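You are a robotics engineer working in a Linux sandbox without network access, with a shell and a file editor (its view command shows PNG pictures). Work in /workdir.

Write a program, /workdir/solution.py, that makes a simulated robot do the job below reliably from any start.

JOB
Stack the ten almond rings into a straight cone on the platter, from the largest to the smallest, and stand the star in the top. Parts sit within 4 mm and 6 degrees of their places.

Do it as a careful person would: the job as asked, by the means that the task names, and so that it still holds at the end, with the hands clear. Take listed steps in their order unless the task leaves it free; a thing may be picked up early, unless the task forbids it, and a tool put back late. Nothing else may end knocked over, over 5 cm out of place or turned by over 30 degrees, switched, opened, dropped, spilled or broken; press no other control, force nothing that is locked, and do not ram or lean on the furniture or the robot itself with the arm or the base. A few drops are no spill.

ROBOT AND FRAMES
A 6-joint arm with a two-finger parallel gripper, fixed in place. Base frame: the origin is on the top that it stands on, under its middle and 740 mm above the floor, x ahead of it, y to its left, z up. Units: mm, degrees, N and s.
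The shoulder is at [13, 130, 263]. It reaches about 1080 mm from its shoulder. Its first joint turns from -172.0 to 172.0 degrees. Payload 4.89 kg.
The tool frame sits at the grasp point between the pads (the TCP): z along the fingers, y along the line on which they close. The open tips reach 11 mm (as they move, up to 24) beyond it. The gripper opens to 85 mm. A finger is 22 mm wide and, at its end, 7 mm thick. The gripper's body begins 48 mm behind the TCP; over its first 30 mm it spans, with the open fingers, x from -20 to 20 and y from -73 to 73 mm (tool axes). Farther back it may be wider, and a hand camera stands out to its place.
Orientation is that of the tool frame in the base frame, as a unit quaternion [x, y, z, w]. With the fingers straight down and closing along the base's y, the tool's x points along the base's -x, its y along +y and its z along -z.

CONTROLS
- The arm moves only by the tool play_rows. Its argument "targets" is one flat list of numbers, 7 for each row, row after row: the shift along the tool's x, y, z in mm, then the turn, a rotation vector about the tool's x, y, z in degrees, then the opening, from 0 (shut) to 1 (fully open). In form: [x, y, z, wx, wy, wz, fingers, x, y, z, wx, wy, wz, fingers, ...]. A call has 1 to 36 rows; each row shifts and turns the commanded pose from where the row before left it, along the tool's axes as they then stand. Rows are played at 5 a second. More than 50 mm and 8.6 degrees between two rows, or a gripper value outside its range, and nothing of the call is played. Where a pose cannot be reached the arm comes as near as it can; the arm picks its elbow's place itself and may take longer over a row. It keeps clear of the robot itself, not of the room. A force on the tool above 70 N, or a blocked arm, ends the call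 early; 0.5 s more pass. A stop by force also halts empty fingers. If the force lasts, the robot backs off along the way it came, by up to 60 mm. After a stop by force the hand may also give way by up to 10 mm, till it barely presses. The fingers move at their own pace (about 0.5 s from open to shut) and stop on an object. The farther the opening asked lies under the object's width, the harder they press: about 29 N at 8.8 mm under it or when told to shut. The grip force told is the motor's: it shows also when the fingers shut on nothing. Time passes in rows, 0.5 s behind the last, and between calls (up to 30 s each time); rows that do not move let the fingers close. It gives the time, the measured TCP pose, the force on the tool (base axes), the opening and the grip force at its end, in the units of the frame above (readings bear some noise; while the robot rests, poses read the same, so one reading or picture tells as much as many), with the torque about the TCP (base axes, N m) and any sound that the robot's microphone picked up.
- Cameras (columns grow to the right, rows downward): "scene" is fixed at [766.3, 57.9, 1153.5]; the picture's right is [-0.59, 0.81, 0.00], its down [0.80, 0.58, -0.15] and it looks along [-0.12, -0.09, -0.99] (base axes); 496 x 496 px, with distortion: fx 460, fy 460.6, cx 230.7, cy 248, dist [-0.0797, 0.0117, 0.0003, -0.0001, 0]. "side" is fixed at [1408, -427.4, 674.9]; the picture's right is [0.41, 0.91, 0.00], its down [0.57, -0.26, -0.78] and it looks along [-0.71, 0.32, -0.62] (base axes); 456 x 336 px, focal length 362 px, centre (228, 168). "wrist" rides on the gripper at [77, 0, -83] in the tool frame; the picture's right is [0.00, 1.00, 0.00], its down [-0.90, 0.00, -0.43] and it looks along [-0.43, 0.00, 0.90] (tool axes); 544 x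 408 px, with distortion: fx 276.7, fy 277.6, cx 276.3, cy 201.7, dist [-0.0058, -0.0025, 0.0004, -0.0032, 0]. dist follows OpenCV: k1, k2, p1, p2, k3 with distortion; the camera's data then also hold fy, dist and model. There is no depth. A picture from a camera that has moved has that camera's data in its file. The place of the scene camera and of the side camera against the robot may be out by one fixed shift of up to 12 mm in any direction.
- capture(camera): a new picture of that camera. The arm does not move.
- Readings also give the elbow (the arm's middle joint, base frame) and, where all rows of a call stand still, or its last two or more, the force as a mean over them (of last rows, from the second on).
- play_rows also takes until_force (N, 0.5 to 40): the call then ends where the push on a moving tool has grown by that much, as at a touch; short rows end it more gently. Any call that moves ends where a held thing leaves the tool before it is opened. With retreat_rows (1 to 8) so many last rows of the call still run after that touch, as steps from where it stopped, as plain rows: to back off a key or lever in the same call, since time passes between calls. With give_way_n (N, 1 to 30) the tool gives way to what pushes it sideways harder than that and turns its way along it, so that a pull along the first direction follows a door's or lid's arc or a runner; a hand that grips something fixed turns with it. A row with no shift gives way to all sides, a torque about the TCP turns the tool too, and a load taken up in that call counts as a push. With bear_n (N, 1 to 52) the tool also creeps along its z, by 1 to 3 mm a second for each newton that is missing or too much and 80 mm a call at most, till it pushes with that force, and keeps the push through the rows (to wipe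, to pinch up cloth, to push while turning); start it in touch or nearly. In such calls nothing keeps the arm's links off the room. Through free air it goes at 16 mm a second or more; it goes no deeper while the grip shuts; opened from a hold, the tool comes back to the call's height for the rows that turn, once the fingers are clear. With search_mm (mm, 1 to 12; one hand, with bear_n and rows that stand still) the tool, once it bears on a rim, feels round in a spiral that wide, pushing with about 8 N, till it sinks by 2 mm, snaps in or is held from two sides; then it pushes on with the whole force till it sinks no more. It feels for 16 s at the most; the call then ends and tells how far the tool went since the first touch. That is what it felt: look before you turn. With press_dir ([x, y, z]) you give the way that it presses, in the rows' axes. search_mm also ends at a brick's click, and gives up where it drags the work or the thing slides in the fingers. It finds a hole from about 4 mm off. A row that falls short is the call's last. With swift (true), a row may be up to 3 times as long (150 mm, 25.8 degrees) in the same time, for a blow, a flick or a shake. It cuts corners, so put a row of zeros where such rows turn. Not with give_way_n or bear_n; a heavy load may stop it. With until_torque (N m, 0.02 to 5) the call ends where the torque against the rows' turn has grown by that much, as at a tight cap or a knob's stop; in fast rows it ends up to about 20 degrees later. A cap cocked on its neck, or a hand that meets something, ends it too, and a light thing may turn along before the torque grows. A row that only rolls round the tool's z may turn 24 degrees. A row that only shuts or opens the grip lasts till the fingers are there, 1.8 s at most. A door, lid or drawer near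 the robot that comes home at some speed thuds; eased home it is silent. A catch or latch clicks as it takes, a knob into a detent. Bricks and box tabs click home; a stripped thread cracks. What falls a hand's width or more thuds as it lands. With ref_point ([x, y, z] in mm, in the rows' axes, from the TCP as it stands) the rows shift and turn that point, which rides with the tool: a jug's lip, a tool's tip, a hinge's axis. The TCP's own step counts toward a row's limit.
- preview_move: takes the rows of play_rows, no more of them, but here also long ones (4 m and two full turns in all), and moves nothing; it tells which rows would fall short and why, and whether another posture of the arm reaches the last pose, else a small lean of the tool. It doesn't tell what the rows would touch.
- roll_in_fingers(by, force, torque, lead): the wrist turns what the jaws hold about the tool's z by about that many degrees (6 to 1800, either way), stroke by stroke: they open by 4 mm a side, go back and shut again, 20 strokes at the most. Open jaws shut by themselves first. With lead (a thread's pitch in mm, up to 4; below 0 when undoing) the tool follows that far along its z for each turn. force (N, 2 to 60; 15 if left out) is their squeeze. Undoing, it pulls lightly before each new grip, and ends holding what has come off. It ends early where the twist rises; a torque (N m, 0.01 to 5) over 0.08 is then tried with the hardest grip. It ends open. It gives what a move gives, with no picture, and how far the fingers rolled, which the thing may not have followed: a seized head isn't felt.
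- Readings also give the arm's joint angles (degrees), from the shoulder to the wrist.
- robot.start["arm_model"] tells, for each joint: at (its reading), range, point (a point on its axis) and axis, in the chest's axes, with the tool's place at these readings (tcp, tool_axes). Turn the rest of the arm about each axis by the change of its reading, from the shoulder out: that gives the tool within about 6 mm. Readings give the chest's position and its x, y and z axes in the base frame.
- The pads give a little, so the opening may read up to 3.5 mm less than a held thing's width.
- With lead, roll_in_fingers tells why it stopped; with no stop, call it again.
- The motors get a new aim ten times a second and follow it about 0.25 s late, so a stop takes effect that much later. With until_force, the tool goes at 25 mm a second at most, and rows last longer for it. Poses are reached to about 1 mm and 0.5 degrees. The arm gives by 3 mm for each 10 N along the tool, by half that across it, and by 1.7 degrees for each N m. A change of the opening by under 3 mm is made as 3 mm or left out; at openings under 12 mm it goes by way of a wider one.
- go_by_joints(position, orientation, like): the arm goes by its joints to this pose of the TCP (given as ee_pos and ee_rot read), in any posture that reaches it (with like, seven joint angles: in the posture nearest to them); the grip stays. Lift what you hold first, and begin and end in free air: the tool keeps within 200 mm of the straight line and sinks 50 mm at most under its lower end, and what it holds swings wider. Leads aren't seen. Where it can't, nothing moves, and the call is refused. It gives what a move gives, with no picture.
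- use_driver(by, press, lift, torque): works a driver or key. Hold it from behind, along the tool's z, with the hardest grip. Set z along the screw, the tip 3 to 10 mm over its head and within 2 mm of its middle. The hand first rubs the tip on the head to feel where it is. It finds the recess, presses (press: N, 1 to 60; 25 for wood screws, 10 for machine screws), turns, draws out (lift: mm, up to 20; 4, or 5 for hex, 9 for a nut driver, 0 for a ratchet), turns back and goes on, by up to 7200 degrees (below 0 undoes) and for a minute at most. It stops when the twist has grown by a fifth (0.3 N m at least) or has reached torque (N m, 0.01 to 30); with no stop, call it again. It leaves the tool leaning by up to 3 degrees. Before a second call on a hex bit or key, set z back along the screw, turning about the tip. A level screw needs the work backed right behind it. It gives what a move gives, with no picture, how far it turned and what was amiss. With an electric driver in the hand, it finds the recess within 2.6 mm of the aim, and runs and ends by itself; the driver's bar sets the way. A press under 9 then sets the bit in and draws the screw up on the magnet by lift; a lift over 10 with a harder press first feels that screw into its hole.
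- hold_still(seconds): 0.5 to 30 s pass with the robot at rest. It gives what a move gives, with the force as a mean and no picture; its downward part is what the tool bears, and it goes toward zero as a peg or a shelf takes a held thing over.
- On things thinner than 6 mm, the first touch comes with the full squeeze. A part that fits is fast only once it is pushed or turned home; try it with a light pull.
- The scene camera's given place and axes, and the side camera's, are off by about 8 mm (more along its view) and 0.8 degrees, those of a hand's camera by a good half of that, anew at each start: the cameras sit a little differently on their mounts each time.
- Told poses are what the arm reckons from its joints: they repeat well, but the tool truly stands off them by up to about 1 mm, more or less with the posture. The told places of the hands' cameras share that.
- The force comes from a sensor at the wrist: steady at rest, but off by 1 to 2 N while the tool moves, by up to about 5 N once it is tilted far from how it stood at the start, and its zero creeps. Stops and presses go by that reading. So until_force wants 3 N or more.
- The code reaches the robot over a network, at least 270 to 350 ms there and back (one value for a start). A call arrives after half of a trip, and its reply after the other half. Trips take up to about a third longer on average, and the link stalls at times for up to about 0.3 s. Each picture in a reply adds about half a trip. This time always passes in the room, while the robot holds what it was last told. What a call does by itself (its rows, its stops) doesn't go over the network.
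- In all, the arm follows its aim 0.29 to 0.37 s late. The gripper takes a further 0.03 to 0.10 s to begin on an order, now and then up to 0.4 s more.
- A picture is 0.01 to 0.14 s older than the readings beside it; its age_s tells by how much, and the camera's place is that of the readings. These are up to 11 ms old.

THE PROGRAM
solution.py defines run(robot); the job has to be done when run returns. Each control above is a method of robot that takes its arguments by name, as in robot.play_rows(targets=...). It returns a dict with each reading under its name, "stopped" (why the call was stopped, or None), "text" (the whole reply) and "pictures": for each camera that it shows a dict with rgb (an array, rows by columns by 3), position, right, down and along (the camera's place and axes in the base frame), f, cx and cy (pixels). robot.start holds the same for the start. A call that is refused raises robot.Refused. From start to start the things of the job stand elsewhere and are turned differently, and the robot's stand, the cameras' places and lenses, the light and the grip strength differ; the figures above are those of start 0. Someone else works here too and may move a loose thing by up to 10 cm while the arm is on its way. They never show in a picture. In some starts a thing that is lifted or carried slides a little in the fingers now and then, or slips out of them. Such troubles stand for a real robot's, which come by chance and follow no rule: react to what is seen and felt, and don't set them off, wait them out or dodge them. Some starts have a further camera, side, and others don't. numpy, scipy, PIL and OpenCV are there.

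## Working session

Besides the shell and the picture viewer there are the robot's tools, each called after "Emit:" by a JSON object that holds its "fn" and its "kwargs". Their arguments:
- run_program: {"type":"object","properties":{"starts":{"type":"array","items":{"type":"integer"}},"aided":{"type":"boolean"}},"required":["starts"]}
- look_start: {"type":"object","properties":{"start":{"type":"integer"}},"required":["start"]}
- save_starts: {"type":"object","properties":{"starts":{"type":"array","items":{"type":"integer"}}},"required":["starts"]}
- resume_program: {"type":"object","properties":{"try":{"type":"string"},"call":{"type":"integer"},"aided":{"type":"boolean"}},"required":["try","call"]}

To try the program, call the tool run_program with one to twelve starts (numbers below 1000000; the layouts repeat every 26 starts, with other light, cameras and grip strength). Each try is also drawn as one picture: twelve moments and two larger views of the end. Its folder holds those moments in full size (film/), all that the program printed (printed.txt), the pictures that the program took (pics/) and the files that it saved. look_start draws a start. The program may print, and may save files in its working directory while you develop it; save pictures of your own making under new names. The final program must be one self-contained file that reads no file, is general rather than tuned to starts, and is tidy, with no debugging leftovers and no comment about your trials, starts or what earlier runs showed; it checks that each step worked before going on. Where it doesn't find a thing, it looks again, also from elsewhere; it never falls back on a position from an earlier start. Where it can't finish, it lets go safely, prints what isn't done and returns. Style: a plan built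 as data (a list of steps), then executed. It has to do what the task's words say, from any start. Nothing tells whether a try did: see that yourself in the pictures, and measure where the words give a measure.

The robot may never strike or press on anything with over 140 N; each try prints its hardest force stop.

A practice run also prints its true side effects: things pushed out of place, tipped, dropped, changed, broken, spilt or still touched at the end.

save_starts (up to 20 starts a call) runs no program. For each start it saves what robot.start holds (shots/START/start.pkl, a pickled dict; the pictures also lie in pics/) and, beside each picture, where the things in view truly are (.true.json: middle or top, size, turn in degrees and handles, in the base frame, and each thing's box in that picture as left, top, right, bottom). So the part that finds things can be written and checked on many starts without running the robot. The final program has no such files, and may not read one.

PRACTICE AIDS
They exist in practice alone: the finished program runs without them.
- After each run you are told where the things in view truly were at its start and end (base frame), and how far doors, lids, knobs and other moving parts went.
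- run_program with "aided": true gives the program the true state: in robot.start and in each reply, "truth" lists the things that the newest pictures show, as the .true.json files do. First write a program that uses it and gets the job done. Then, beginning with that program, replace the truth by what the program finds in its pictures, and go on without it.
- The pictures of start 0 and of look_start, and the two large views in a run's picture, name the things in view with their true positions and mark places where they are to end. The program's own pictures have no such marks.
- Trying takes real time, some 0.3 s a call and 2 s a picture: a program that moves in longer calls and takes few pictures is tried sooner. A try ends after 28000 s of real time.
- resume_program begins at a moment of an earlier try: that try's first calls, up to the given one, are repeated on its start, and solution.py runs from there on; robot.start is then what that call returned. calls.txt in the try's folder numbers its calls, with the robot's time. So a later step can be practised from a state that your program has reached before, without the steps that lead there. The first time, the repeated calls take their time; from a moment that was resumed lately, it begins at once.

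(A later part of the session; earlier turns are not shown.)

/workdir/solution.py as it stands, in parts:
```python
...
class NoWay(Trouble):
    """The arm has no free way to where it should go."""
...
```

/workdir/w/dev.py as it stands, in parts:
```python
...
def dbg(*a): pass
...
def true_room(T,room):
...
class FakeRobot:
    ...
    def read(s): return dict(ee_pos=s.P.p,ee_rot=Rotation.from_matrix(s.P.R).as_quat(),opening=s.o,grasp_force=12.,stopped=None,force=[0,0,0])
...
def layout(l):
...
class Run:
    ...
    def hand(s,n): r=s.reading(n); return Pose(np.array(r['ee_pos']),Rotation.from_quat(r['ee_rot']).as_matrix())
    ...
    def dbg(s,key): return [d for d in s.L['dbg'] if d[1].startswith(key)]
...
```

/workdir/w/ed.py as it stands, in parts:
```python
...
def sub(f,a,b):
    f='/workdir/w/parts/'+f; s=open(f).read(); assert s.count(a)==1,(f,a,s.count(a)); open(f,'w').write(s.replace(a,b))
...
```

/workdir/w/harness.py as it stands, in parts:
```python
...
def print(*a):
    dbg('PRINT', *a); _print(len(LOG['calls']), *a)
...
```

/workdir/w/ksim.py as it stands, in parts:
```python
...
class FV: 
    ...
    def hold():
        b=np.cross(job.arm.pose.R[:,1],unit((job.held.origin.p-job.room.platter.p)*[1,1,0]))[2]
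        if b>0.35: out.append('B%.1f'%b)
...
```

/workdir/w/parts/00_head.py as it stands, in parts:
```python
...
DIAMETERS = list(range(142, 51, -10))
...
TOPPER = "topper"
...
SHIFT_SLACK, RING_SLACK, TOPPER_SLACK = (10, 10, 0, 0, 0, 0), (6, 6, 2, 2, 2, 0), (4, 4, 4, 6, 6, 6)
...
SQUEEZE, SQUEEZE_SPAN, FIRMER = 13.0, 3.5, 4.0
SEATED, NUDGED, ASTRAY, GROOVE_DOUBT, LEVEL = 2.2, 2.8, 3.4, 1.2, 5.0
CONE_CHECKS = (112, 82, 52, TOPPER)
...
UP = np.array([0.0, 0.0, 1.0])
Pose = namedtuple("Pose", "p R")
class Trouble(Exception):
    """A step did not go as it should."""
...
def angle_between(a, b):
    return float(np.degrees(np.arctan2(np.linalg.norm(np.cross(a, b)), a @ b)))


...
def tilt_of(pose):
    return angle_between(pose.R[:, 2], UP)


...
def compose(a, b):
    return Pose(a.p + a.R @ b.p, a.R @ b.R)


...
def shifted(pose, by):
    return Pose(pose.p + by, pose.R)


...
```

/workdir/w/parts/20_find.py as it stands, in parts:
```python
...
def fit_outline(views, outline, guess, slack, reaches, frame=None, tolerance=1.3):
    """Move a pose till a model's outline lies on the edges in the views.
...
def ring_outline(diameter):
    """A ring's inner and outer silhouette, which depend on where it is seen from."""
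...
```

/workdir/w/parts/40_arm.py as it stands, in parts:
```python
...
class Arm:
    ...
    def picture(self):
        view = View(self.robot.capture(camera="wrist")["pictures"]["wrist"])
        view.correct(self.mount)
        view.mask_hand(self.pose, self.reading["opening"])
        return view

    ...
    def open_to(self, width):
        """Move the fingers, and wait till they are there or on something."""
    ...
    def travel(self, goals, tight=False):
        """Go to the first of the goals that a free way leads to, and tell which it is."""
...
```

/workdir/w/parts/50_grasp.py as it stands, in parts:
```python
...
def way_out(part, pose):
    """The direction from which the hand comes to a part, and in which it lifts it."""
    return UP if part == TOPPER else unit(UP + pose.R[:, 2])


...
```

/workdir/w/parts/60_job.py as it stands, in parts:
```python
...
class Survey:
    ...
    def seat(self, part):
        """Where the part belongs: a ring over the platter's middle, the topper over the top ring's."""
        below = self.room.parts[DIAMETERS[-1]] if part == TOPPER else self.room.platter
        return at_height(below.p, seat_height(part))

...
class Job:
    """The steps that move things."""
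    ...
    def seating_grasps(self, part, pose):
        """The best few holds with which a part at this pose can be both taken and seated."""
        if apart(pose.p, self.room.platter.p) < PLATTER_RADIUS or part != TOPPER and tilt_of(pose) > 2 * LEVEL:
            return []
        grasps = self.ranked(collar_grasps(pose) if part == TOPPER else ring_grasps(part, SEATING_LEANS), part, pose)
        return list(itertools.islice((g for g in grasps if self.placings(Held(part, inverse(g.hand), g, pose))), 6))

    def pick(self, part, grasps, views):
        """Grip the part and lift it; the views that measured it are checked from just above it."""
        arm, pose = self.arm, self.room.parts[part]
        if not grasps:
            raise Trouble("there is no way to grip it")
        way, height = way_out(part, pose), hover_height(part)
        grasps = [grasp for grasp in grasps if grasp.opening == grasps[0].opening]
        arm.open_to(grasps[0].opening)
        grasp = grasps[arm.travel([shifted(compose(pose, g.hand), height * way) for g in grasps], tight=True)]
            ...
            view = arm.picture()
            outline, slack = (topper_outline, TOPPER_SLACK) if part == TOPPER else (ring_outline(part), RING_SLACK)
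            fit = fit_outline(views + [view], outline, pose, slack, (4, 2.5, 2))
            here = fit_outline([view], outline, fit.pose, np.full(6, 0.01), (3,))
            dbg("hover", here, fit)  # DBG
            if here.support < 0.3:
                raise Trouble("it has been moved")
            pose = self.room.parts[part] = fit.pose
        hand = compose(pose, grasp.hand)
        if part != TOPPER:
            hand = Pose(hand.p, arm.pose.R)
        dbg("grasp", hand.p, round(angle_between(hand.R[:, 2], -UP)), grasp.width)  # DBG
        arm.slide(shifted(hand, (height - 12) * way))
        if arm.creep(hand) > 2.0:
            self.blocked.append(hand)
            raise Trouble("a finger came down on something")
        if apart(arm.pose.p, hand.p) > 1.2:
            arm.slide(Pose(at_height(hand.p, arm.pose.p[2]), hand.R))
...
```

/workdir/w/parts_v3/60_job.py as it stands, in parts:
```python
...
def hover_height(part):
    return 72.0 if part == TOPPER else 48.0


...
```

```bash
cd /workdir; grep -n -B12 -A4 "found nothing" runs/032_start330/dbg.txt | cut -c1-200; grep -n -B12 -A4 "left the tool" runs/036_start272/dbg.txt runs/036_start394/dbg.txt runs/031_start323/dbg.txt | cut -c1-220; tail -50 runs/036_start366/dbg.txt | cut -c1-230
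```

```text
97-178 down 0.3 [-0.60 -0.10 1.6] [499.6 -27.0 92.6] t0.4
98-182 plat <[499.4 -26.9 -0.06] t0.0 s1.00 v0.96>
99-182 check <[500.0 -27.2 92.5] t0.0 s1.00 v1.00> 0.7
100-188 cone <[499.2 -26.8 0.47] t0.0 s0.69 v1.00> <[500.9 -27.8 15.9] t0.0 s0.68 v1.00> <[499.8 -26.8 28.0] t0.0 s0.85 v1.00> <[498.9 -27.6 40.8] t0.0 s0.89 v1.00> <[500.3 -27.3 53.8] t0.0 s0.94 v1.0
101-190 flatring <[848.1 -127.3 10.8] t0.5 s0.91 v1.00>
102-190 meas 72 [848.1 -127.3 10.8] t0.5
103-193 hover <[847.9 -127.2 11.5] t1.0 s0.89 v1.00> <[847.9 -127.2 11.5] t1.0 s0.90 v1.00>
104-193 grasp [847.9 -127.4 22.8] 0 72
105-195 low [-0.21 0.45 -0.27] [-0.80 -1.2 1.1] None
106-196 grip 4.5 68.5 0.1
107-198 grip 8.1 64.4 0.1
108-200 grip 10.8 61.2 0.6
109:201 PRINT stack the 72 mm ring: the fingers found nothing
110-204 flatring <[781.8 -193.6 9.7] t0.6 s0.88 v1.00>
111-212 askew <[781.9 -193.2 9.8] t0.4 s0.84 v0.92> <[781.9 -193.2 10.8] t0.1 s0.86 v1.00>
112-212 meas 72 [781.9 -193.2 10.8] t0.1
113-218 cone <[499.0 -26.7 0.40] t0.0 s0.69 v1.00> <[500.5 -27.8 15.8] t0.0 s0.72 v1.00> <[499.3 -26.9 27.8] t0.0 s0.86 v1.00> <[498.6 -27.5 40.9] t0.0 s0.90 v1.00> <[499.9 -27.2 53.7] t0.0 s0.95 v1.0
runs/036_start272/dbg.txt-109-206 low [0.12 -0.52 2.5] [-0.20 -0.10 1.5] row's line, as far along as the tool got
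runs/036_start272/dbg.txt-110-206 down 0.0 [-0.20 -0.10 1.5] [599.5 -3.9 92.5] t0.2
runs/036_start272/dbg.txt-111-210 plat <[599.4 -3.5 0.01] t0.0 s1.00 v0.90>
runs/036_start272/dbg.txt-112-210 check <[600.4 -4.3 92.5] t0.0 s1.00 v1.00> 1.3
runs/036_start272/dbg.txt-113-216 cone <[599.4 -3.7 0.47] t0.0 s0.69 v1.00> <[599.6 -3.8 16.0] t0.0 s0.69 v1.00> <[599.0 -4.2 27.7] t0.0 s0.91 v1.00> <[599.4 -4.8 40.7] t0.0 s0.89 v1.00> <[598.7 -3.9 53.8] t0.0 s0.94 v1.
runs/036_start272/dbg.txt-114-218 flatring <[412.0 -432.1 10.6] t2.9 s0.91 v1.00>
runs/036_start272/dbg.txt-115-218 meas 72 [412.0 -432.1 10.6] t2.9
runs/036_start272/dbg.txt-116-221 hover <[411.8 -432.2 9.2] t5.6 s0.87 v1.00> <[411.8 -432.2 9.2] t5.6 s0.89 v1.00>
runs/036_start272/dbg.txt-117-221 grasp [411.1 -433.0 20.4] 3 72
runs/036_start272/dbg.txt-118-223 low [0.74 -1.0 0.01] [0.50 -0.30 0.50] None
runs/036_start272/dbg.txt-119-224 trim [-0.16 0.29 -0.09]
runs/036_start272/dbg.txt-120-225 grip 4.5 68.8 10.5
runs/036_start272/dbg.txt:121:226 PRINT stack the 72 mm ring: stopped in row 2: the held thing left the tool; the commanded pose is now the measured one
runs/036_start272/dbg.txt-122-227 aside [835.4 45.6 10.5] t0.0 [835.9 45.9 22.6] t177.3
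runs/036_start272/dbg.txt-123-230 low [0.78 -0.36 8.4] [0.30 0.00 0.80] row's line, as far along as the tool got
runs/036_start272/dbg.txt-124-232 low [1.1 -0.06 8.3] [0.10 -0.40 0.60] row's line, as far along as the tool got
runs/036_start272/dbg.txt-125-236 flatring <[836.2 45.0 11.3] t0.7 s0.89 v1.00>
--
runs/036_start394/dbg.txt-127-232 inhand [449.8 -490.4 166.3] t0.1 <[449.5 -491.1 165.6] t0.1 s0.88 v0.85>
runs/036_start394/dbg.txt-128-234 plat <[401.6 -374.0 0.70] t0.0 s0.77 v0.97>
runs/036_start394/dbg.txt-129-236 low [0.31 -0.31 3.5] [-0.30 0.80 0.40] row's line, as far along as the tool got
runs/036_start394/dbg.txt-130-236 down 1.0 [-0.30 0.80 0.40] [401.9 -374.3 119.5] t0.1
runs/036_start394/dbg.txt-131-240 plat <[401.9 -374.1 0.70] t0.0 s1.00 v1.00>
runs/036_start394/dbg.txt-132-240 check <[401.8 -375.0 118.5] t0.0 s1.00 v1.00> 0.9
runs/036_start394/dbg.txt-133-242 flatring <[390.7 -29.3 12.0] t0.5 s0.90 v1.00>
runs/036_start394/dbg.txt-134-242 meas 52 [390.7 -29.3 12.0] t0.5
runs/036_start394/dbg.txt-135-245 hover <[390.8 -29.6 9.8] t1.7 s0.83 v1.00> <[390.8 -29.6 9.8] t1.7 s0.86 v1.00>
runs/036_start394/dbg.txt-136-245 grasp [390.6 -29.1 26.1] 0 52
runs/036_start394/dbg.txt-137-247 low [0.60 -0.39 0.24] [1.3 0.60 0.70] None
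runs/036_start394/dbg.txt-138-248 grip 4.5 48.8 13.8
runs/036_start394/dbg.txt:139:249 PRINT stack the 52 mm ring: stopped in row 2: the held thing left the tool; the commanded pose is now the measured one
runs/036_start394/dbg.txt-140-250 aside [399.9 -725.5 10.5] t0.0 [400.2 -726.0 27.1] t178.6
runs/036_start394/dbg.txt-141-253 low [0.46 -0.21 7.3] [0.70 0.40 0.60] row's line, as far along as the tool got
runs/036_start394/dbg.txt-142-255 low [0.56 -0.11 7.1] [1.6 0.50 1.4] row's line, as far along as the tool got
runs/036_start394/dbg.txt-143-259 flatring <[400.2 -726.1 9.3] t1.2 s0.87 v1.00>
--
runs/031_start323/dbg.txt-147-277 plat <[540.9 -137.6 -0.01] t0.0 s0.76 v0.98>
runs/031_start323/dbg.txt-148-279 low [0.24 0.36 3.3] [0.10 -0.10 0.70] row's line, as far along as the tool got
runs/031_start323/dbg.txt-149-279 down 0.9 [0.10 -0.10 0.70] [541.2 -137.2 119.4] t0.4
runs/031_start323/dbg.txt-150-283 plat <[540.7 -137.8 -0.01] t0.0 s1.00 v1.00>
runs/031_start323/dbg.txt-151-283 check <[541.4 -137.2 118.5] t0.0 s1.00 v1.00> 0.9
runs/031_start323/dbg.txt-152-285 flatring <[268.9 88.0 11.1] t0.7 s0.88 v1.00>
runs/031_start323/dbg.txt-153-285 meas 52 [268.9 88.0 11.1] t0.7
runs/031_start323/dbg.txt-154-288 hover <[269.0 87.8 11.6] t0.6 s0.89 v1.00> <[269.0 87.8 11.6] t0.6 s0.89 v1.00>
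runs/031_start323/dbg.txt-155-288 grasp [270.3 88.9 30.4] 19 52
runs/031_start323/dbg.txt-156-290 low [0.29 1.0 -0.56] [0.10 0.20 0.10] None
runs/031_start323/dbg.txt-157-291 grip 4.5 50.0 6.1
runs/031_start323/dbg.txt-158-293 grip 7.3 49.1 10.0
runs/031_start323/dbg.txt:159:294 PRINT stack the 52 mm ring: stopped in row 3: the held thing left the tool; the commanded pose is now the measured one
runs/031_start323/dbg.txt-160-294 lost 52 [267.9 88.0 41.0] t0.4
runs/031_start323/dbg.txt-161-297 flatring <[267.2 86.4 11.2] t0.9 s0.88 v1.00>
runs/031_start323/dbg.txt-162-305 askew <[267.4 86.5 10.1] t1.4 s0.80 v0.91> <[267.2 86.3 11.1] t1.3 s0.78 v1.00>
runs/031_start323/dbg.txt-163-305 meas 52 [267.2 86.3 11.1] t1.3
361 cone <[543.7 1.9 -0.16] t0.0 s0.74 v1.00> <[542.9 2.0 15.3] t0.0 s0.65 v1.00> <[544.8 2.2 27.3] t0.0 s0.86 v1.00> <[543.7 1.7 40.3] t0.0 s0.88 v1.00> <[545.3 2.2 53.1] t0.0 s0.96 v1.00> <[543.9 3.0 66.2] t0.0 s0.94 v1.00> <[54
367 cone <[543.8 2.0 -0.12] t0.0 s0.74 v1.00> <[545.0 7.0 130.9] t0.0 s1.00 v1.00>
369 plat <[543.7 2.0 -0.43] t0.0 s1.00 v1.00>
369 check <[544.7 6.4 131.5] t0.0 s1.00 v1.00> 4.6
371 plat <[543.4 2.3 -0.43] t0.0 s1.00 v1.00>
371 check <[544.5 6.8 131.5] t0.0 s1.00 v1.00> 4.6
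373 grasp [544.5 6.8 147.7] 0 52
375 low [0.43 -0.49 -0.32] [-0.70 0.10 0.60] None
376 grip 4.5 49.5 3.0
378 grip 8.1 48.8 8.2
380 grip 9.5 48.4 10.7
381 aside [258.2 223.3 10.5] t0.0 [258.2 223.2 26.9] t179.7
384 low [0.40 0.46 8.4] [-0.80 0.00 0.10] row's line, as far along as the tool got
386 low [0.00 0.26 8.3] [-0.50 -0.10 0.00] row's line, as far along as the tool got
388 PRINT stand the star in the top: the 52 mm ring had left its place
391 flatring <[258.5 223.1 11.3] t0.8 s0.90 v1.00>
399 askew <[259.1 223.6 9.1] t0.7 s0.85 v0.95> <[258.6 223.3 10.4] t1.5 s0.75 v1.00>
399 meas 52 [258.6 223.3 10.4] t1.5
405 cone <[543.8 1.9 -0.05] t0.0 s0.73 v1.00> <[543.1 1.9 15.4] t0.0 s0.64 v1.00> <[544.9 2.1 27.3] t0.0 s0.86 v1.00> <[544.0 1.7 40.4] t0.0 s0.89 v1.00> <[545.5 2.1 53.2] t0.0 s0.96 v1.00> <[544.1 3.0 66.3] t0.0 s0.94 v1.00> <[54
407 plat <[543.5 1.9 -0.43] t0.0 s1.00 v1.00>
407 check <[544.6 3.3 118.5] t0.0 s1.00 v1.00> 1.7
409 flatring <[258.8 223.5 11.0] t0.4 s0.89 v1.00>
409 meas 52 [258.8 223.5 11.0] t0.4
412 hover <[258.6 223.4 10.1] t1.5 s0.91 v1.00> <[258.6 223.4 10.1] t1.5 s0.91 v1.00>
412 grasp [259.2 224.3 27.2] 5 52
414 low [0.57 0.24 -0.73] [-1.0 0.30 0.50] None
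415 grip 4.5 49.5 3.3
417 grip 8.1 48.4 8.5
419 grip 9.4 48.0 10.6
422 inhand [448.2 76.4 180.5] t0.2 <[447.5 75.3 182.2] t1.7 s0.93 v0.82>
424 plat <[543.5 2.1 -0.43] t0.0 s0.81 v0.86>
426 low [-0.13 0.64 1.5] [-0.70 0.50 0.60] row's line, as far along as the tool got
426 down -1.0 [-0.70 0.50 0.60] [543.5 2.7 130.5] t0.1
430 plat <[543.5 2.2 -0.43] t0.0 s1.00 v1.00>
430 check <[543.2 2.3 131.5] t0.0 s1.00 v1.00> 0.4
436 cone <[543.7 2.0 -0.18] t0.0 s0.73 v1.00> <[543.0 2.0 15.4] t0.0 s0.64 v1.00> <[544.8 2.2 27.2] t0.0 s0.88 v1.00> <[543.9 1.8 40.3] t0.0 s0.93 v1.00> <[545.3 2.3 53.1] t0.0 s0.97 v1.00> <[543.9 3.1 66.2] t0.0 s0.95 v1.00> <[54
442 star <[733.5 -289.8 3.4] t0.2 s0.92 v1.00>
442 meas topper [733.5 -289.8 3.4] t0.2
445 hover <[733.5 -289.8 3.4] t0.1 s0.91 v1.00> <[733.5 -289.8 3.4] t0.1 s0.92 v1.00>
445 grasp [733.5 -289.7 39.2] 0 34.0
447 low [0.18 0.01 1.5] [-0.50 0.30 0.50] None
448 grip 2.3 34.1 18.3
451 inhand [603.6 -91.2 173.9] t0.2 <[603.3 -91.5 173.7] t1.6 s1.00 v0.54>
453 plat <[543.8 2.3 -0.43] t0.0 s0.91 v0.98>
455 low [-0.06 -0.42 2.2] [-0.70 0.20 0.60] row's line, as far along as the tool got
455 down -0.3 [-0.70 0.20 0.60] [543.5 1.9 125.7] t0.3
463 star <[543.8 1.6 125.5] t0.2 s0.98 v1.00>
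463 crown [543.4 2.5 126.0] t0.0 [543.8 1.6 125.5] t0.2
469 cone <[543.8 1.9 -0.43] t0.0 s0.71 v1.00> <[543.0 1.9 15.2] t0.0 s0.64 v1.00> <[544.8 1.9 26.8] t0.0 s0.90 v1.00> <[543.9 1.7 40.0] t0.0 s0.93 v1.00> <[545.3 2.1 52.9] t0.0 s0.95 v1.00> <[543.9 2.9 65.9] t0.0 s0.95 v1.00> <[54
471 PRINT The cone is stacked and the star stands in its top.
```

```bash
cd /workdir; awk '$1>=280 && $1<=361' runs/036_start366/dbg.txt | cut -c1-200; cat runs/036_start366/printed.txt
```

```text
281 low [0.29 0.99 0.04] [-0.80 0.00 0.30] None
282 grip 4.5 49.9 4.2
284 grip 8.0 49.3 9.8
287 inhand [447.9 75.5 180.1] t0.3 <[448.0 74.9 181.2] t0.5 s0.93 v0.83>
289 plat <[543.8 2.1 -0.43] t0.0 s0.81 v0.94>
291 low [-0.13 -0.04 2.0] [-0.70 -0.10 0.70] row's line, as far along as the tool got
291 down -0.5 [-0.70 -0.10 0.70] [543.7 2.1 131.0] t0.2
295 plat <[543.5 1.8 -0.43] t0.0 s1.00 v1.00>
295 check <[544.1 2.2 131.5] t0.0 s1.00 v1.00> 0.7
301 cone <[543.9 1.9 -0.34] t0.0 s0.73 v1.00> <[543.3 1.8 15.3] t0.0 s0.62 v1.00> <[545.3 2.2 27.1] t0.0 s0.84 v1.00> <[544.2 1.7 40.2] t0.0 s0.87 v1.00> <[545.6 2.2 53.0] t0.0 s0.94 v1.00> <[544.3 3.
307 star <[303.4 424.6 22.5] t107.8 s0.89 v1.00>
307 meas topper [303.4 424.6 22.5] t107.8
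310 hover <[303.4 424.7 22.3] t107.8 s0.96 v1.00> <[303.4 424.7 22.3] t107.8 s0.90 v1.00>
310 grasp [281.9 445.9 28.9] 38 34.0
312 low [0.72 0.71 -0.54] [-2.1 1.6 -1.7] None
313 grip 2.3 33.7 17.4
317 inhand [489.4 99.5 173.8] t0.2 <[487.9 97.8 174.8] t1.6 s0.79 v0.69>
319 plat <[543.5 1.8 -0.43] t0.0 s0.00 v0.00>
321 plat <[543.8 1.9 -0.43] t0.0 s0.92 v0.99>
324 low [0.36 0.42 6.0] [-1.7 5.0 3.1] row's line, as far along as the tool got
326 low [0.16 0.02 5.8] [-1.8 5.3 3.0] row's line, as far along as the tool got
326 down 3.3 [-1.8 5.3 3.0] [544.3 2.3 129.4] t0.3
334 star <[545.6 6.8 125.8] t0.2 s0.92 v1.00>
334 crown [544.3 2.3 126.0] t0.0 [545.6 6.8 125.8] t0.2
334 PRINT stand the star in the top: the star is not straight in the top
341 star <[545.5 7.0 125.8] t0.2 s0.91 v1.00>
341 meas topper [545.5 7.0 125.8] t0.2
344 hover <[545.4 7.0 125.9] t0.2 s0.91 v1.00> <[545.4 7.0 125.9] t0.2 s0.92 v1.00>
344 grasp [545.4 7.1 161.7] 0 34.0
346 low [0.28 -0.34 -0.20] [-0.60 0.20 0.30] None
347 grip 2.3 34.1 17.6
348 aside [733.6 -290.1 4.0] t0.2 [734.1 -290.2 39.8] t179.8
351 low [0.05 0.22 7.7] [-0.70 0.00 1.0] row's line, as far along as the tool got
353 low [0.05 0.12 7.8] [-0.70 0.20 0.90] row's line, as far along as the tool got
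361 cone <[543.7 1.9 -0.16] t0.0 s0.74 v1.00> <[542.9 2.0 15.3] t0.0 s0.65 v1.00> <[544.8 2.2 27.3] t0.0 s0.86 v1.00> <[543.7 1.7 40.3] t0.0 s0.88 v1.00> <[545.3 2.2 53.1] t0.0 s0.96 v1.00> <[543.9 3.
255 stack the 52 mm ring: it has been moved
334 stand the star in the top: the star is not straight in the top
388 stand the star in the top: the 52 mm ring had left its place
471 The cone is stacked and the star stands in its top.
```

```bash
cd /workdir; cp -r w/parts w/parts_v8; cat w/ed.py; python3 - <<'E'
exec(open('/workdir/w/ed.py').read())
f='/workdir/w/parts/60_job.py'
s=open(f).read()
old=s[s.index('    def pick(self, part, grasps, views):'):s.index('        hand = compose(pose, grasp.hand)\n        if part != TOPPER:')]
new='''    def hover(self, part, grasps):
        """Go to just above the first of the holds that the arm gets to, and give that hold."""
        if not grasps:
            raise Trouble("there is no way to grip it")
        pose = self.room.parts[part]
        lift = hover_height(part) * way_out(part, pose)
        grasps = [grasp for grasp in grasps if grasp.opening == grasps[0].opening]
        self.arm.open_to(grasps[0].opening)
        return grasps[self.arm.travel([shifted(compose(pose, grasp.hand), lift) for grasp in grasps], tight=True)]

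    def pick(self, part, grasps, views):
        """Grip the part and lift it.  Its pose is checked from just above, where a slight tilt shows too."""
        arm, pose = self.arm, self.room.parts[part]
        grasp = self.hover(part, grasps)
        if views:
            view = arm.picture()
            outline, slack = (topper_outline, TOPPER_SLACK) if part == TOPPER else (ring_outline(part), RING_SLACK)
            fit = fit_outline(views + [view], outline, pose, slack, (4, 2.5, 2))
            here = fit_outline([view], outline, fit.pose, np.full(6, 0.01), (3,))
            dbg("hover", here, fit)  # DBG
            if here.support < 0.3:
                raise Trouble("it has been moved")
            tilted = part != TOPPER and angle_between(fit.pose.R[:, 2], pose.R[:, 2]) > TILT_DOUBT
            pose = self.room.parts[part] = fit.pose
            grasps = self.seating_grasps(part, pose) if tilted else []
            if grasps:
                grasp = self.hover(part, grasps)
        way, height = way_out(part, pose), hover_height(part)
'''
s=s.replace(old,new)
open(f,'w').write(s)
f='/workdir/w/parts/00_head.py'
s=open(f).read()
s=s.replace('SEATED, NUDGED, ASTRAY, GROOVE_DOUBT, LEVEL = 2.2, 2.8, 3.4, 1.2, 5.0','SEATED, NUDGED, ASTRAY, GROOVE_DOUBT = 2.2, 2.8, 3.4, 1.2\nLEVEL, TILT_DOUBT = 5.0, 3.5')
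open(f,'w').write(s)
E
w/build.sh; sed -n '/def hover(self/,/def grip/p' w/parts/60_job.py
python3 - <<'E'
exec(open('/workdir/w/dev.py').read())
# offline: are seating grasps available for the tilted ring poses seen from the hover view?
for d in ['031_start312','031_start313','031_start315','036_start524','031_start318','031_start321','036_start272','032_start330','032_start332','036_start363']:
    r=Run('/workdir/runs/'+d); l=int(d.split('start')[1])%26
    job=Job(FakeRobot()); true_room(layout(l),job.room)
    D=92 if l==18 else 72
    for k in DIAMETERS:
        if k>D: job.room.parts[k]=Pose(job.survey.seat(k),np.eye(3)); job.stacked.append(k)
    h=[x for x in r.dbg('hover') if x[2][2] and tilt_of(Pose(*x[2][2]))>3.5][0]
    pose=Pose(*h[2][2]); job.room.parts[D]=pose
    t=time.time(); g=job.seating_grasps(D,pose)
    print(d,l,pose.p,round(tilt_of(pose),1),[(x.width,round(angle_between((pose.R@x.hand.R)[:,2],-UP)),round(np.degrees(np.arcsin((pose.R@x.hand.R)[2,1])),1)) for x in g],round(time.time()-t,1))
E
```

```text
import re
def sub(f,a,b):
    f='/workdir/w/parts/'+f; s=open(f).read(); assert s.count(a)==1,(f,a,s.count(a)); open(f,'w').write(s.replace(a,b))
def redef(f,name,new,indent=''):
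    """replace the def/class of that name (up to the next thing at the same indent)"""
    f='/workdir/w/parts/'+f; s=open(f).read()
    m=re.search(r'^%s(def|class) %s\b.*?\n(?=\n+(?: {0,%d}\S)|\Z)'%(indent,name,len(indent)),s,re.S|re.M); assert m,name
    end=m.end()
    if not new:
        while end<len(s) and s[end]=='\n': end+=1
    open(f,'w').write(s[:m.start()]+new.lstrip('\n')+s[end:])
def remeth(f,name,new): redef(f,name,new,'    ')
1708 solution.py
    def hover(self, part, grasps):
        """Go to just above the first of the holds that the arm gets to, and give that hold."""
        if not grasps:
            raise Trouble("there is no way to grip it")
        pose = self.room.parts[part]
        lift = hover_height(part) * way_out(part, pose)
        grasps = [grasp for grasp in grasps if grasp.opening == grasps[0].opening]
        self.arm.open_to(grasps[0].opening)
        return grasps[self.arm.travel([shifted(compose(pose, grasp.hand), lift) for grasp in grasps], tight=True)]

    def pick(self, part, grasps, views):
        """Grip the part and lift it.  Its pose is checked from just above, where a slight tilt shows too."""
        arm, pose = self.arm, self.room.parts[part]
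        grasp = self.hover(part, grasps)
        if views:
            view = arm.picture()
            outline, slack = (topper_outline, TOPPER_SLACK) if part == TOPPER else (ring_outline(part), RING_SLACK)
            fit = fit_outline(views + [view], outline, pose, slack, (4, 2.5, 2))
            here = fit_outline([view], outline, fit.pose, np.full(6, 0.01), (3,))
            dbg("hover", here, fit)  # DBG
            if here.support < 0.3:
                raise Trouble("it has been moved")
            tilted = part != TOPPER and angle_between(fit.pose.R[:, 2], pose.R[:, 2]) > TILT_DOUBT
            pose = self.room.parts[part] = fit.pose
            grasps = self.seating_grasps(part, pose) if tilted else []
            if grasps:
                grasp = self.hover(part, grasps)
        way, height = way_out(part, pose), hover_height(part)
        hand = compose(pose, grasp.hand)
        if part != TOPPER:
            hand = Pose(hand.p, arm.pose.R)
        dbg("grasp", hand.p, round(angle_between(hand.R[:, 2], -UP)), grasp.width)  # DBG
        arm.slide(shifted(hand, (height - 12) * way))
        if arm.creep(hand) > 2.0:
            self.blocked.append(hand)
            raise Trouble("a finger came down on something")
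        if apart(arm.pose.p, hand.p) > 1.2:
            arm.slide(Pose(at_height(hand.p, arm.pose.p[2]), hand.R))
            dbg("trim", arm.pose.p - hand.p)  # DBG
        self.grip(part, grasp)
        self.held = Held(part, centred(compose(inverse(arm.pose), pose), part, grasp), grasp, pose)
        del self.room.parts[part]
        arm.load = placed(part_spheres(part), self.held.pose)
        arm.slide(shifted(arm.pose, 55 * way), 12.0)

    def grip(self, part, grasp):
031_start312 0 [ 969.92 -297.72   10.1 ] 5.5 [(72, 15, np.float64(-2.6)), (72, 15, np.float64(-1.2)), (72, 16, np.float64(-3.7)), (72, 15, np.float64(0.2)), (72, 15, np.float64(1.6)), (72, 10, np.float64(-1.2))] 0.3
031_start313 1 [1077.86 -200.84    8.93] 6.3 [] 0.2
031_start315 3 [943.28 -98.33   9.41] 4.2 [(72, 4, np.float64(-3.5)), (72, 4, np.float64(-2.8)), (72, 4, np.float64(-4.0)), (72, 4, np.float64(-1.9)), (72, 4, np.float64(-4.2)), (72, 4, np.float64(-0.9))] 0.3
036_start524 4 [ 550.33 -817.53    9.2 ] 4.6 [(72, 11, np.float64(1.9)), (72, 11, np.float64(0.8)), (72, 12, np.float64(2.9)), (72, 16, np.float64(1.9)), (72, 15, np.float64(0.8)), (72, 17, np.float64(2.9))] 0.3
031_start318 6 [ 925.46 -220.85   10.46] 6.0 [(72, 3, np.float64(3.1)), (72, 2, np.float64(1.7)), (72, 1, np.float64(0.1)), (72, 4, np.float64(4.3)), (72, 2, np.float64(-1.4)), (72, 3, np.float64(-2.9))] 0.2
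031_start321 9 [ 458.1  -440.37    9.04] 6.1 [(72, 6, np.float64(0.8)), (72, 6, np.float64(2.3)), (72, 6, np.float64(-0.8)), (72, 6, np.float64(3.7)), (72, 6, np.float64(-2.3)), (72, 11, np.float64(0.8))] 0.2
036_start272 12 [ 411.85 -432.21    9.18] 5.6 [(72, 6, np.float64(4.0)), (72, 6, np.float64(2.8)), (72, 6, np.float64(4.9)), (72, 6, np.float64(1.5)), (72, 6, np.float64(5.5)), (72, 10, np.float64(4.0))] 0.3
032_start330 18 [ 913.26 -237.51   10.2 ] 5.2 [(15.0, 5, np.float64(3.2)), (15.0, 5, np.float64(4.1)), (15.0, 5, np.float64(4.8)), (15.0, 5, np.float64(5.2)), (15.0, 3, np.float64(3.2)), (15.0, 2, np.float64(2.0))] 0.2
032_start332 20 [ 917.24 -238.92   10.35] 4.9 [(72, 5, np.float64(2.8)), (72, 5, np.float64(1.7)), (72, 5, np.float64(3.8)), (72, 5, np.float64(0.5)), (72, 5, np.float64(4.5)), (72, 5, np.float64(-0.8))] 0.3
036_start363 25 [ 937.64 -172.96   10.46] 5.4 [(72, 5, np.float64(-4.8)), (72, 5, np.float64(-5.3)), (72, 5, np.float64(-4.0)), (72, 5, np.float64(-5.4)), (72, 5, np.float64(-2.9)), (72, 5, np.float64(-5.1))] 0.3
```

```bash
cd /workdir; python3 - <<'E'
exec(open('/workdir/w/ed.py').read())
sub('60_job.py','''            grasps = self.seating_grasps(part, pose) if tilted else []
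            if grasps:
                grasp = self.hover(part, grasps)
''','''            if tilted:
                with suppress(NoWay):
                    grasp = self.hover(part, [g for g in self.seating_grasps(part, pose) if g.width == grasp.width])
''')
sub('60_job.py','raise Trouble("there is no way to grip it")','raise NoWay("there is no way to grip it")')
E
w/build.sh; awk 'length>120' solution.py | head
```

```text
1708 solution.py
    if isinstance(a, (np.ndarray, list)) and len(a) and not isinstance(a[0], str) and 'topper' not in list(map(str, a)): return '[' + ' '.join('%.1f' % x if abs(x) >= 1 else '%.2f' % x for x in a) + ']'
    LOG['dbg'].append((len(LOG['calls']), ' '.join(_fmt(x) for x in a), [tuple(x) if isinstance(x, Pose) else (tuple(x.pose) if isinstance(x, Fit) and x.pose else None) for x in a]))
```

Emit:
{"fn": "run_program", "kwargs": {"starts": [784,810,780,781,786,789,792,798,805,800]}}

```text
start 784: the program ran to its end; ended at 623 s after 323 calls; force stops 0; side effects: none; picture: runs/037_start784/film.png
truly, at the start (base frame, mm): red rimmed platter middle [402.0, -374.0, 7.0], turned 2.0 degrees; almond ring middle [400.0, -725.0, 10.0], turned 90.0 degrees; almond ring middle [391.0, -29.0, 10.0], turned 132.0 degrees; almond ring middle [564.0, -167.0, 10.0], turned 169.0 degrees; almond ring middle [390.0, -568.0, 10.0], turned -159.0 degrees; almond ring middle [400.0, -186.0, 10.0], turned -117.0 degrees; almond ring middle [605.0, -589.0, 10.0], turned 105.0 degrees; almond ring middle [535.0, -34.0, 10.0], turned -43.0 degrees; almond ring middle [550.0, -818.0, 9.0], turned 41.0 degrees; almond ring middle [536.0, -695.0, 10.0], turned -177.0 degrees; almond ring middle [391.0, -29.0, 10.0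], turned 68.0 degrees; star topper middle [587.0, 58.0, 37.0], turned -150.0 degrees; lined cookie sheet middle [472.0, -95.0, 7.0], turned 95.0 degrees; leaflet middle [164.0, -356.0, 133.0], turned 87.0 degrees
truly, at the end (base frame, mm): red rimmed platter middle [402.0, -374.0, 7.0], turned 2.0 degrees; almond ring middle [402.0, -374.0, 14.0], turned 104.0 degrees; almond ring middle [403.0, -374.0, 27.0], turned 164.0 degrees; almond ring middle [402.0, -373.0, 40.0], turned 139.0 degrees; almond ring middle [402.0, -373.0, 53.0], turned 171.0 degrees; almond ring middle [401.0, -374.0, 66.0], turned -147.0 degrees; almond ring middle [402.0, -374.0, 79.0], turned 135.0 degrees; almond ring middle [403.0, -374.0, 92.0], turned -103.0 degrees; almond ring middle [404.0, -375.0, 105.0], turned 45.0 degrees; almond ring middle [403.0, -374.0, 118.0], turned -176.0 degrees; almond ring middle [403.0, -374.0, 131.0], turned 129.0 degrees; star topper middle [403.0, -373.0, 159.0], turned 150.0 degrees; leaflet middle [164.0, -356.0, 133.0], turned 87.0 degrees; lined cookie sheet middle [472.0, -95.0, 7.0], turned 95.0 degrees
82 stack the 122 mm ring: stopped in row 5: the held thing left the tool; the commanded pose is now the measured one
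323 The cone is stacked and the star stands in its top.

start 810: the program ran to its end; ended at 537 s after 282 calls; force stops 0; side effects: none; picture: runs/037_start810/film.png
truly, at the start (base frame, mm): red rimmed platter middle [402.0, -374.0, 7.0], turned 2.0 degrees; almond ring middle [400.0, -725.0, 10.0], turned 90.0 degrees; almond ring middle [391.0, -29.0, 10.0], turned 132.0 degrees; almond ring middle [564.0, -167.0, 10.0], turned 169.0 degrees; almond ring middle [390.0, -568.0, 10.0], turned -159.0 degrees; almond ring middle [400.0, -186.0, 10.0], turned -117.0 degrees; almond ring middle [605.0, -589.0, 10.0], turned 105.0 degrees; almond ring middle [535.0, -34.0, 10.0], turned -43.0 degrees; almond ring middle [550.0, -817.0, 9.0], turned 41.0 degrees; almond ring middle [536.0, -695.0, 10.0], turned -177.0 degrees; almond ring middle [391.0, -29.0, 10.0], turned 68.0 degrees; star topper middle [587.0, 58.0, 37.0], turned -150.0 degrees; lined cookie sheet middle [472.0, -95.0, 7.0], turned 95.0 degrees; leaflet middle [164.0, -356.0, 133.0], turned 87.0 degrees
truly, at the end (base frame, mm): red rimmed platter middle [402.0, -374.0, 7.0], turned 2.0 degrees; almond ring middle [402.0, -374.0, 14.0], turned 105.0 degrees; almond ring middle [401.0, -374.0, 27.0], turned 161.0 degrees; almond ring middle [401.0, -373.0, 40.0], turned 138.0 degrees; almond ring middle [403.0, -375.0, 53.0], turned -159.0 degrees; almond ring middle [401.0, -374.0, 66.0], turned -146.0 degrees; almond ring middle [401.0, -374.0, 79.0], turned 135.0 degrees; almond ring middle [403.0, -374.0, 92.0], turned -102.0 degrees; almond ring middle [402.0, -375.0, 105.0], turned 44.0 degrees; almond ring middle [403.0, -374.0, 118.0], turned -176.0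 degrees; almond ring middle [403.0, -374.0, 131.0], turned 129.0 degrees; star topper middle [403.0, -374.0, 159.0], turned 150.0 degrees; leaflet middle [164.0, -356.0, 133.0], turned 87.0 degrees; lined cookie sheet middle [472.0, -95.0, 7.0], turned 95.0 degrees
282 The cone is stacked and the star stands in its top.

start 780: the simulator could not run this start; take another

start 781: the program ran to its end; ended at 605 s after 307 calls; force stops 0; side effects: none; picture: runs/037_start781/film.png
truly, at the start (base frame, mm): red rimmed platter middle [647.0, -32.0, 7.0], turned 135.0 degrees; almond ring middle [866.0, -301.0, 10.0], turned 135.0 degrees; almond ring middle [377.0, 189.0, 10.0], turned 172.0 degrees; almond ring middle [615.0, 184.0, 10.0], turned -50.0 degrees; almond ring middle [768.0, -170.0, 10.0], turned 22.0 degrees; almond ring middle [504.0, 77.0, 10.0], turned 55.0 degrees; almond ring middle [918.0, -28.0, 10.0], turned -8.0 degrees; almond ring middle [490.0, 278.0, 10.0], turned -3.0 degrees; almond ring middle [1078.0, -201.0, 10.0], turned 126.0 degrees; almond ring middle [866.0, -301.0, 10.0], turned 71.0 degrees; almond ring middle [377.0, 189.0, 10.0], turned 108.0 degrees; star topper middle [383.0, 413.0, 13.0], turned -143.0 degrees; leaflet middle [438.0, -187.0, 133.0], turned 134.0 degrees; lined cookie sheet middle [481.0, 191.0, 7.0], turned 135.0 degrees
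truly, at the end (base frame, mm): red rimmed platter middle [647.0, -32.0, 7.0], turned 135.0 degrees; almond ring middle [646.0, -32.0, 14.0], turned 149.0 degrees; almond ring middle [648.0, -31.0, 27.0], turned -158.0 degrees; almond ring middle [647.0, -31.0, 40.0], turned -81.0 degrees; almond ring middle [648.0, -32.0, 53.0], turned 23.0 degrees; almond ring middle [647.0, -32.0, 66.0], turned 38.0 degrees; almond ring middle [647.0, -32.0, 79.0], turned 22.0 degrees; almond ring middle [646.0, -31.0, 92.0], turned -64.0 degrees; almond ring middle [648.0, -31.0, 105.0], turned 140.0 degrees; almond ring middle [647.0, -31.0, 118.0], turned 87.0 degrees; almond ring middle [647.0, -32.0, 131.0], turned 138.0 degrees; star topper middle [646.0, -31.0, 159.0], turned -47.0 degrees; leaflet middle [438.0, -187.0, 133.0], turned 134.0 degrees
307 The cone is stacked and the star stands in its top.

start 786: the program ran to its end; ended at 997 s after 492 calls; force stops 0; side effects: none; picture: runs/037_start786/film.png
truly, at the start (base frame, mm): red rimmed platter middle [506.0, -32.0, 7.0], turned 135.0 degrees; almond ring middle [732.0, -290.0, 10.0], turned 133.0 degrees; almond ring middle [212.0, 168.0, 10.0], turned 171.0 degrees; almond ring middle [433.0, 169.0, 10.0], turned -152.0 degrees; almond ring middle [617.0, -183.0, 10.0], turned -116.0 degrees; almond ring middle [333.0, 27.0, 10.0], turned 131.0 degrees; almond ring middle [753.0, -42.0, 10.0], turned -70.0 degrees; almond ring middle [327.0, 255.0, 10.0], turned -4.0 degrees; almond ring middle [925.0, -221.0, 10.0], turned 157.0 degrees; almond ring middle [732.0, -290.0, 10.0], turned 69.0 degrees; almond ring middle [212.0, 168.0, 10.0], turned 107.0 degrees; star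 topper middle [259.0, 421.0, 13.0], turned -125.0 degrees; lined cookie sheet middle [738.0, -188.0, 7.0], turned 133.0 degrees
truly, at the end (base frame, mm): red rimmed platter middle [506.0, -32.0, 7.0], turned 135.0 degrees; almond ring middle [505.0, -32.0, 14.0], turned 147.0 degrees; almond ring middle [504.0, -32.0, 27.0], turned 116.0 degrees; almond ring middle [505.0, -32.0, 40.0], turned -168.0 degrees; almond ring middle [506.0, -31.0, 53.0], turned -160.0 degrees; almond ring middle [506.0, -31.0, 66.0], turned 85.0 degrees; almond ring middle [506.0, -31.0, 79.0], turned -55.0 degrees; almond ring middle [506.0, -31.0, 92.0], turned -49.0 degrees; almond ring middle [504.0, -32.0, 105.0], turned 126.0 degrees; almond ring middle [505.0, -31.0, 118.0], turned 39.0 degrees; almond ring middle [504.0, -31.0, 131.0], turned 90.0 degrees; star topper middle [504.0, -32.0, 159.0], turned 149.0 degrees; leaflet middle [315.0, -223.0, 133.0], turned 135.0 degrees; lined cookie sheet middle [316.0, 168.0, 7.0], turned 134.0 degrees
42 stack the 142 mm ring: stopped in row 5: the held thing left the tool; the commanded pose is now the measured one
98 stack the 132 mm ring: it has swung in the fingers
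130 stack the 132 mm ring: stopped in row 5: the held thing left the tool; the commanded pose is now the measured one
162 stack the 132 mm ring: stopped in row 5: the held thing left the tool; the commanded pose is now the measured one
230 stack the 112 mm ring: it has been moved
406 stack the 52 mm ring: the fingers found nothing
492 The cone is stacked and the star stands in its top.

start 789: the program ran to its end; ended at 581 s after 318 calls; force stops 0; side effects: none; picture: runs/037_start789/film.png
truly, at the start (base frame, mm): red rimmed platter middle [605.0, -11.0, 7.0], turned 45.0 degrees; almond ring middle [336.0, -230.0, 10.0], turned 45.0 degrees; almond ring middle [819.0, 263.0, 10.0], turned 81.0 degrees; almond ring middle [822.0, 42.0, 10.0], turned 118.0 degrees; almond ring middle [440.0, -112.0, 10.0], turned 156.0 degrees; almond ring middle [703.0, 157.0, 10.0], turned -168.0 degrees; almond ring middle [506.0, -322.0, 10.0], turned -140.0 degrees; almond ring middle [907.0, 149.0, 10.0], turned -94.0 degrees; almond ring middle [458.0, -441.0, 10.0], turned -16.0 degrees; almond ring middle [336.0, -230.0, 10.0], turned -19.0 degrees; almond ring middle [819.0, 263.0, 10.0], turned 17.0 degrees; star topper middle [989.0, 221.0, 33.0], turned 133.0 degrees; lined cookie sheet middle [438.0, -233.0, 7.0], turned 45.0 degrees
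truly, at the end (base frame, mm): red rimmed platter middle [605.0, -11.0, 7.0], turned 45.0 degrees; almond ring middle [604.0, -11.0, 14.0], turned 58.0 degrees; almond ring middle [604.0, -10.0, 27.0], turned 67.0 degrees; almond ring middle [605.0, -11.0, 40.0], turned 118.0 degrees; almond ring middle [606.0, -12.0, 53.0], turned 140.0 degrees; almond ring middle [605.0, -12.0, 66.0], turned 178.0 degrees; almond ring middle [605.0, -11.0, 79.0], turned 116.0 degrees; almond ring middle [605.0, -11.0, 92.0], turned -109.0 degrees; almond ring middle [605.0, -11.0, 105.0], turned -120.0 degrees; almond ring middle [605.0, -11.0, 118.0], turned -30.0 degrees; almond ring middle [605.0, -11.0, 131.0], turned 19.0 degrees; star topper middle [604.0, -11.0, 159.0], turned 117.0 degrees; leaflet middle [468.0, 220.0, 133.0], turned 43.0 degrees; lined cookie sheet middle [438.0, -233.0, 7.0], turned 45.0 degrees
164 stack the 82 mm ring: stopped in row 5: the held thing left the tool; the commanded pose is now the measured one
318 The cone is stacked and the star stands in its top.

start 792: the program ran to its end; ended at 647 s after 318 calls; force stops 0; side effects: none; picture: runs/037_start792/film.png
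truly, at the start (base frame, mm): red rimmed platter middle [599.0, -3.0, 7.0], turned 45.0 degrees; almond ring middle [336.0, -230.0, 10.0], turned 45.0 degrees; almond ring middle [845.0, 266.0, 10.0], turned 78.0 degrees; almond ring middle [834.0, 45.0, 10.0], turned 115.0 degrees; almond ring middle [440.0, -112.0, 10.0], turned 156.0 degrees; almond ring middle [723.0, 167.0, 10.0], turned -171.0 degrees; almond ring middle [548.0, -193.0, 10.0], turned -47.0 degrees; almond ring middle [925.0, 146.0, 10.0], turned -97.0 degrees; almond ring middle [412.0, -431.0, 10.0], turned 53.0 degrees; almond ring middle [336.0, -230.0, 10.0], turned -19.0 degrees; almond ring middle [845.0, 266.0, 10.0], turned 14.0 degrees; star topper middle [1105.0, 190.0, 19.0], turned 155.0 degrees; lined cookie sheet middle [438.0, -233.0, 7.0], turned 45.0 degrees
truly, at the end (base frame, mm): red rimmed platter middle [599.0, -3.0, 7.0], turned 45.0 degrees; almond ring middle [599.0, -3.0, 14.0], turned 60.0 degrees; almond ring middle [599.0, -3.0, 27.0], turned 63.0 degrees; almond ring middle [599.0, -3.0, 40.0], turned 116.0 degrees; almond ring middle [600.0, -3.0, 53.0], turned 141.0 degrees; almond ring middle [599.0, -5.0, 66.0], turned 174.0 degrees; almond ring middle [599.0, -4.0, 79.0], turned -152.0 degrees; almond ring middle [599.0, -4.0, 92.0], turned -112.0 degrees; almond ring middle [599.0, -4.0, 105.0], turned 98.0 degrees; almond ring middle [601.0, -4.0, 118.0], turned 26.0 degrees; almond ring middle [598.0, -4.0, 131.0], turned -16.0 degrees; star topper middle [597.0, -4.0, 159.0], turned 134.0 degrees; leaflet middle [500.0, 267.0, 133.0], turned 41.0 degrees
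318 The cone is stacked and the star stands in its top.

start 798: the program ran to its end; ended at 616 s after 320 calls; force stops 0; side effects: none; picture: runs/037_start798/film.png
truly, at the start (base frame, mm): red rimmed platter middle [498.0, -27.0, 7.0], turned 138.0 degrees; almond ring middle [727.0, -298.0, 10.0], turned 133.0 degrees; almond ring middle [226.0, 193.0, 10.0], turned 173.0 degrees; almond ring middle [485.0, 227.0, 10.0], turned 122.0 degrees; almond ring middle [613.0, -190.0, 10.0], turned -116.0 degrees; almond ring middle [336.0, 81.0, 10.0], turned -76.0 degrees; almond ring middle [912.0, -237.0, 10.0], turned -154.0 degrees; almond ring middle [337.0, 284.0, 10.0], turned -2.0 degrees; almond ring middle [847.0, -127.0, 10.0], turned -17.0 degrees; almond ring middle [727.0, -298.0, 10.0], turned 69.0 degrees; almond ring middle [226.0, 193.0, 10.0], turned 109.0 degrees; star topper middle [333.0, 367.0, 37.0], turned 136.0 degrees; lined cookie sheet middle [330.0, 197.0, 7.0], turned 136.0 degrees
truly, at the end (base frame, mm): red rimmed platter middle [498.0, -27.0, 7.0], turned 138.0 degrees; almond ring middle [498.0, -27.0, 14.0], turned 148.0 degrees; almond ring middle [499.0, -27.0, 27.0], turned 127.0 degrees; almond ring middle [499.0, -27.0, 40.0], turned 93.0 degrees; almond ring middle [500.0, -27.0, 53.0], turned -102.0 degrees; almond ring middle [499.0, -26.0, 66.0], turned -151.0 degrees; almond ring middle [499.0, -27.0, 79.0], turned -138.0 degrees; almond ring middle [499.0, -27.0, 92.0], turned -17.0 degrees; almond ring middle [499.0, -27.0, 105.0], turned -17.0 degrees; almond ring middle [500.0, -28.0, 118.0], turned 84.0 degrees; almond ring middle [498.0, -30.0, 131.0], turned 64.0 degrees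; star topper middle [498.0, -29.0, 159.0], turned 31.0 degrees; leaflet middle [338.0, -226.0, 133.0], turned 133.0 degrees
61 stack the 132 mm ring: stopped in row 5: the held thing left the tool; the commanded pose is now the measured one
320 The cone is stacked and the star stands in its top.

start 805: the program ran to its end; ended at 551 s after 288 calls; force stops 0; side effects: none; picture: runs/037_start805/film.png
truly, at the start (base frame, mm): red rimmed platter middle [528.0, -65.0, 7.0], turned 134.0 degrees; almond ring middle [760.0, -336.0, 10.0], turned 135.0 degrees; almond ring middle [247.0, 140.0, 10.0], turned 176.0 degrees; almond ring middle [467.0, 160.0, 10.0], turned -147.0 degrees; almond ring middle [642.0, -232.0, 10.0], turned -114.0 degrees; almond ring middle [362.0, 33.0, 10.0], turned -73.0 degrees; almond ring middle [726.0, -124.0, 10.0], turned 51.0 degrees; almond ring middle [354.0, 236.0, 10.0], turned 1.0 degrees; almond ring middle [937.0, -173.0, 10.0], turned -58.0 degrees; almond ring middle [760.0, -336.0, 10.0], turned 71.0 degrees; almond ring middle [247.0, 140.0, 10.0], turned 112.0 degrees; star topper middle [347.0, 319.0, 37.0], turned 139.0 degrees; lined cookie sheet middle [351.0, 149.0, 7.0], turned 139.0 degrees
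truly, at the end (base frame, mm): red rimmed platter middle [528.0, -65.0, 7.0], turned 134.0 degrees; almond ring middle [529.0, -65.0, 14.0], turned 151.0 degrees; almond ring middle [529.0, -65.0, 27.0], turned 86.0 degrees; almond ring middle [529.0, -65.0, 40.0], turned 167.0 degrees; almond ring middle [529.0, -66.0, 53.0], turned -99.0 degrees; almond ring middle [529.0, -65.0, 66.0], turned -88.0 degrees; almond ring middle [528.0, -66.0, 79.0], turned 38.0 degrees; almond ring middle [528.0, -66.0, 92.0], turned -30.0 degrees; almond ring middle [529.0, -67.0, 105.0], turned -42.0 degrees; almond ring middle [529.0, -65.0, 118.0], turned 86.0 degrees; almond ring middle [529.0, -66.0, 131.0], turned 143.0 degrees; star topper middle [529.0, -66.0, 159.0], turned 75.0 degrees; leaflet middle [350.0, -258.0, 133.0], turned 135.0 degrees; lined cookie sheet middle [351.0, 149.0, 7.0], turned 139.0 degrees
288 The cone is stacked and the star stands in its top.

start 800: the program ran to its end; ended at 556 s after 302 calls; force stops 0; side effects: none; picture: runs/037_start800/film.png
truly, at the start (base frame, mm): red rimmed platter middle [490.0, -42.0, 7.0], turned 138.0 degrees; almond ring middle [725.0, -301.0, 10.0], turned 135.0 degrees; almond ring middle [234.0, 197.0, 10.0], turned 173.0 degrees; almond ring middle [455.0, 208.0, 10.0], turned -150.0 degrees; almond ring middle [607.0, -197.0, 10.0], turned -114.0 degrees; almond ring middle [345.0, 85.0, 10.0], turned -76.0 degrees; almond ring middle [767.0, -81.0, 10.0], turned -42.0 degrees; almond ring middle [345.0, 289.0, 10.0], turned -2.0 degrees; almond ring middle [917.0, -239.0, 9.0], turned -106.0 degrees; almond ring middle [725.0, -301.0, 10.0], turned 71.0 degrees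; almond ring middle [234.0, 197.0, 10.0], turned 109.0 degrees; star topper middle [278.0, 354.0, 37.0], turned 19.0 degrees; lined cookie sheet middle [338.0, 201.0, 7.0], turned 136.0 degrees
truly, at the end (base frame, mm): red rimmed platter middle [490.0, -42.0, 7.0], turned 138.0 degrees; almond ring middle [490.0, -42.0, 14.0], turned 150.0 degrees; almond ring middle [488.0, -43.0, 27.0], turned 54.0 degrees; almond ring middle [490.0, -42.0, 40.0], turned 164.0 degrees; almond ring middle [490.0, -42.0, 53.0], turned -99.0 degrees; almond ring middle [490.0, -42.0, 66.0], turned -90.0 degrees; almond ring middle [490.0, -41.0, 79.0], turned -55.0 degrees; almond ring middle [490.0, -42.0, 92.0], turned -43.0 degrees; almond ring middle [489.0, -42.0, 105.0], turned -105.0 degrees; almond ring middle [490.0, -41.0, 118.0], turned 90.0 degrees; almond ring middle [489.0, -43.0, 131.0], turned 70.0 degrees; star topper middle [490.0, -43.0, 159.0], turned 15.0 degrees; leaflet middle [319.0, -227.0, 133.0], turned 134.0 degrees; lined cookie sheet middle [338.0, 201.0, 7.0], turned 136.0 degrees
302 The cone is stacked and the star stands in its top.
```

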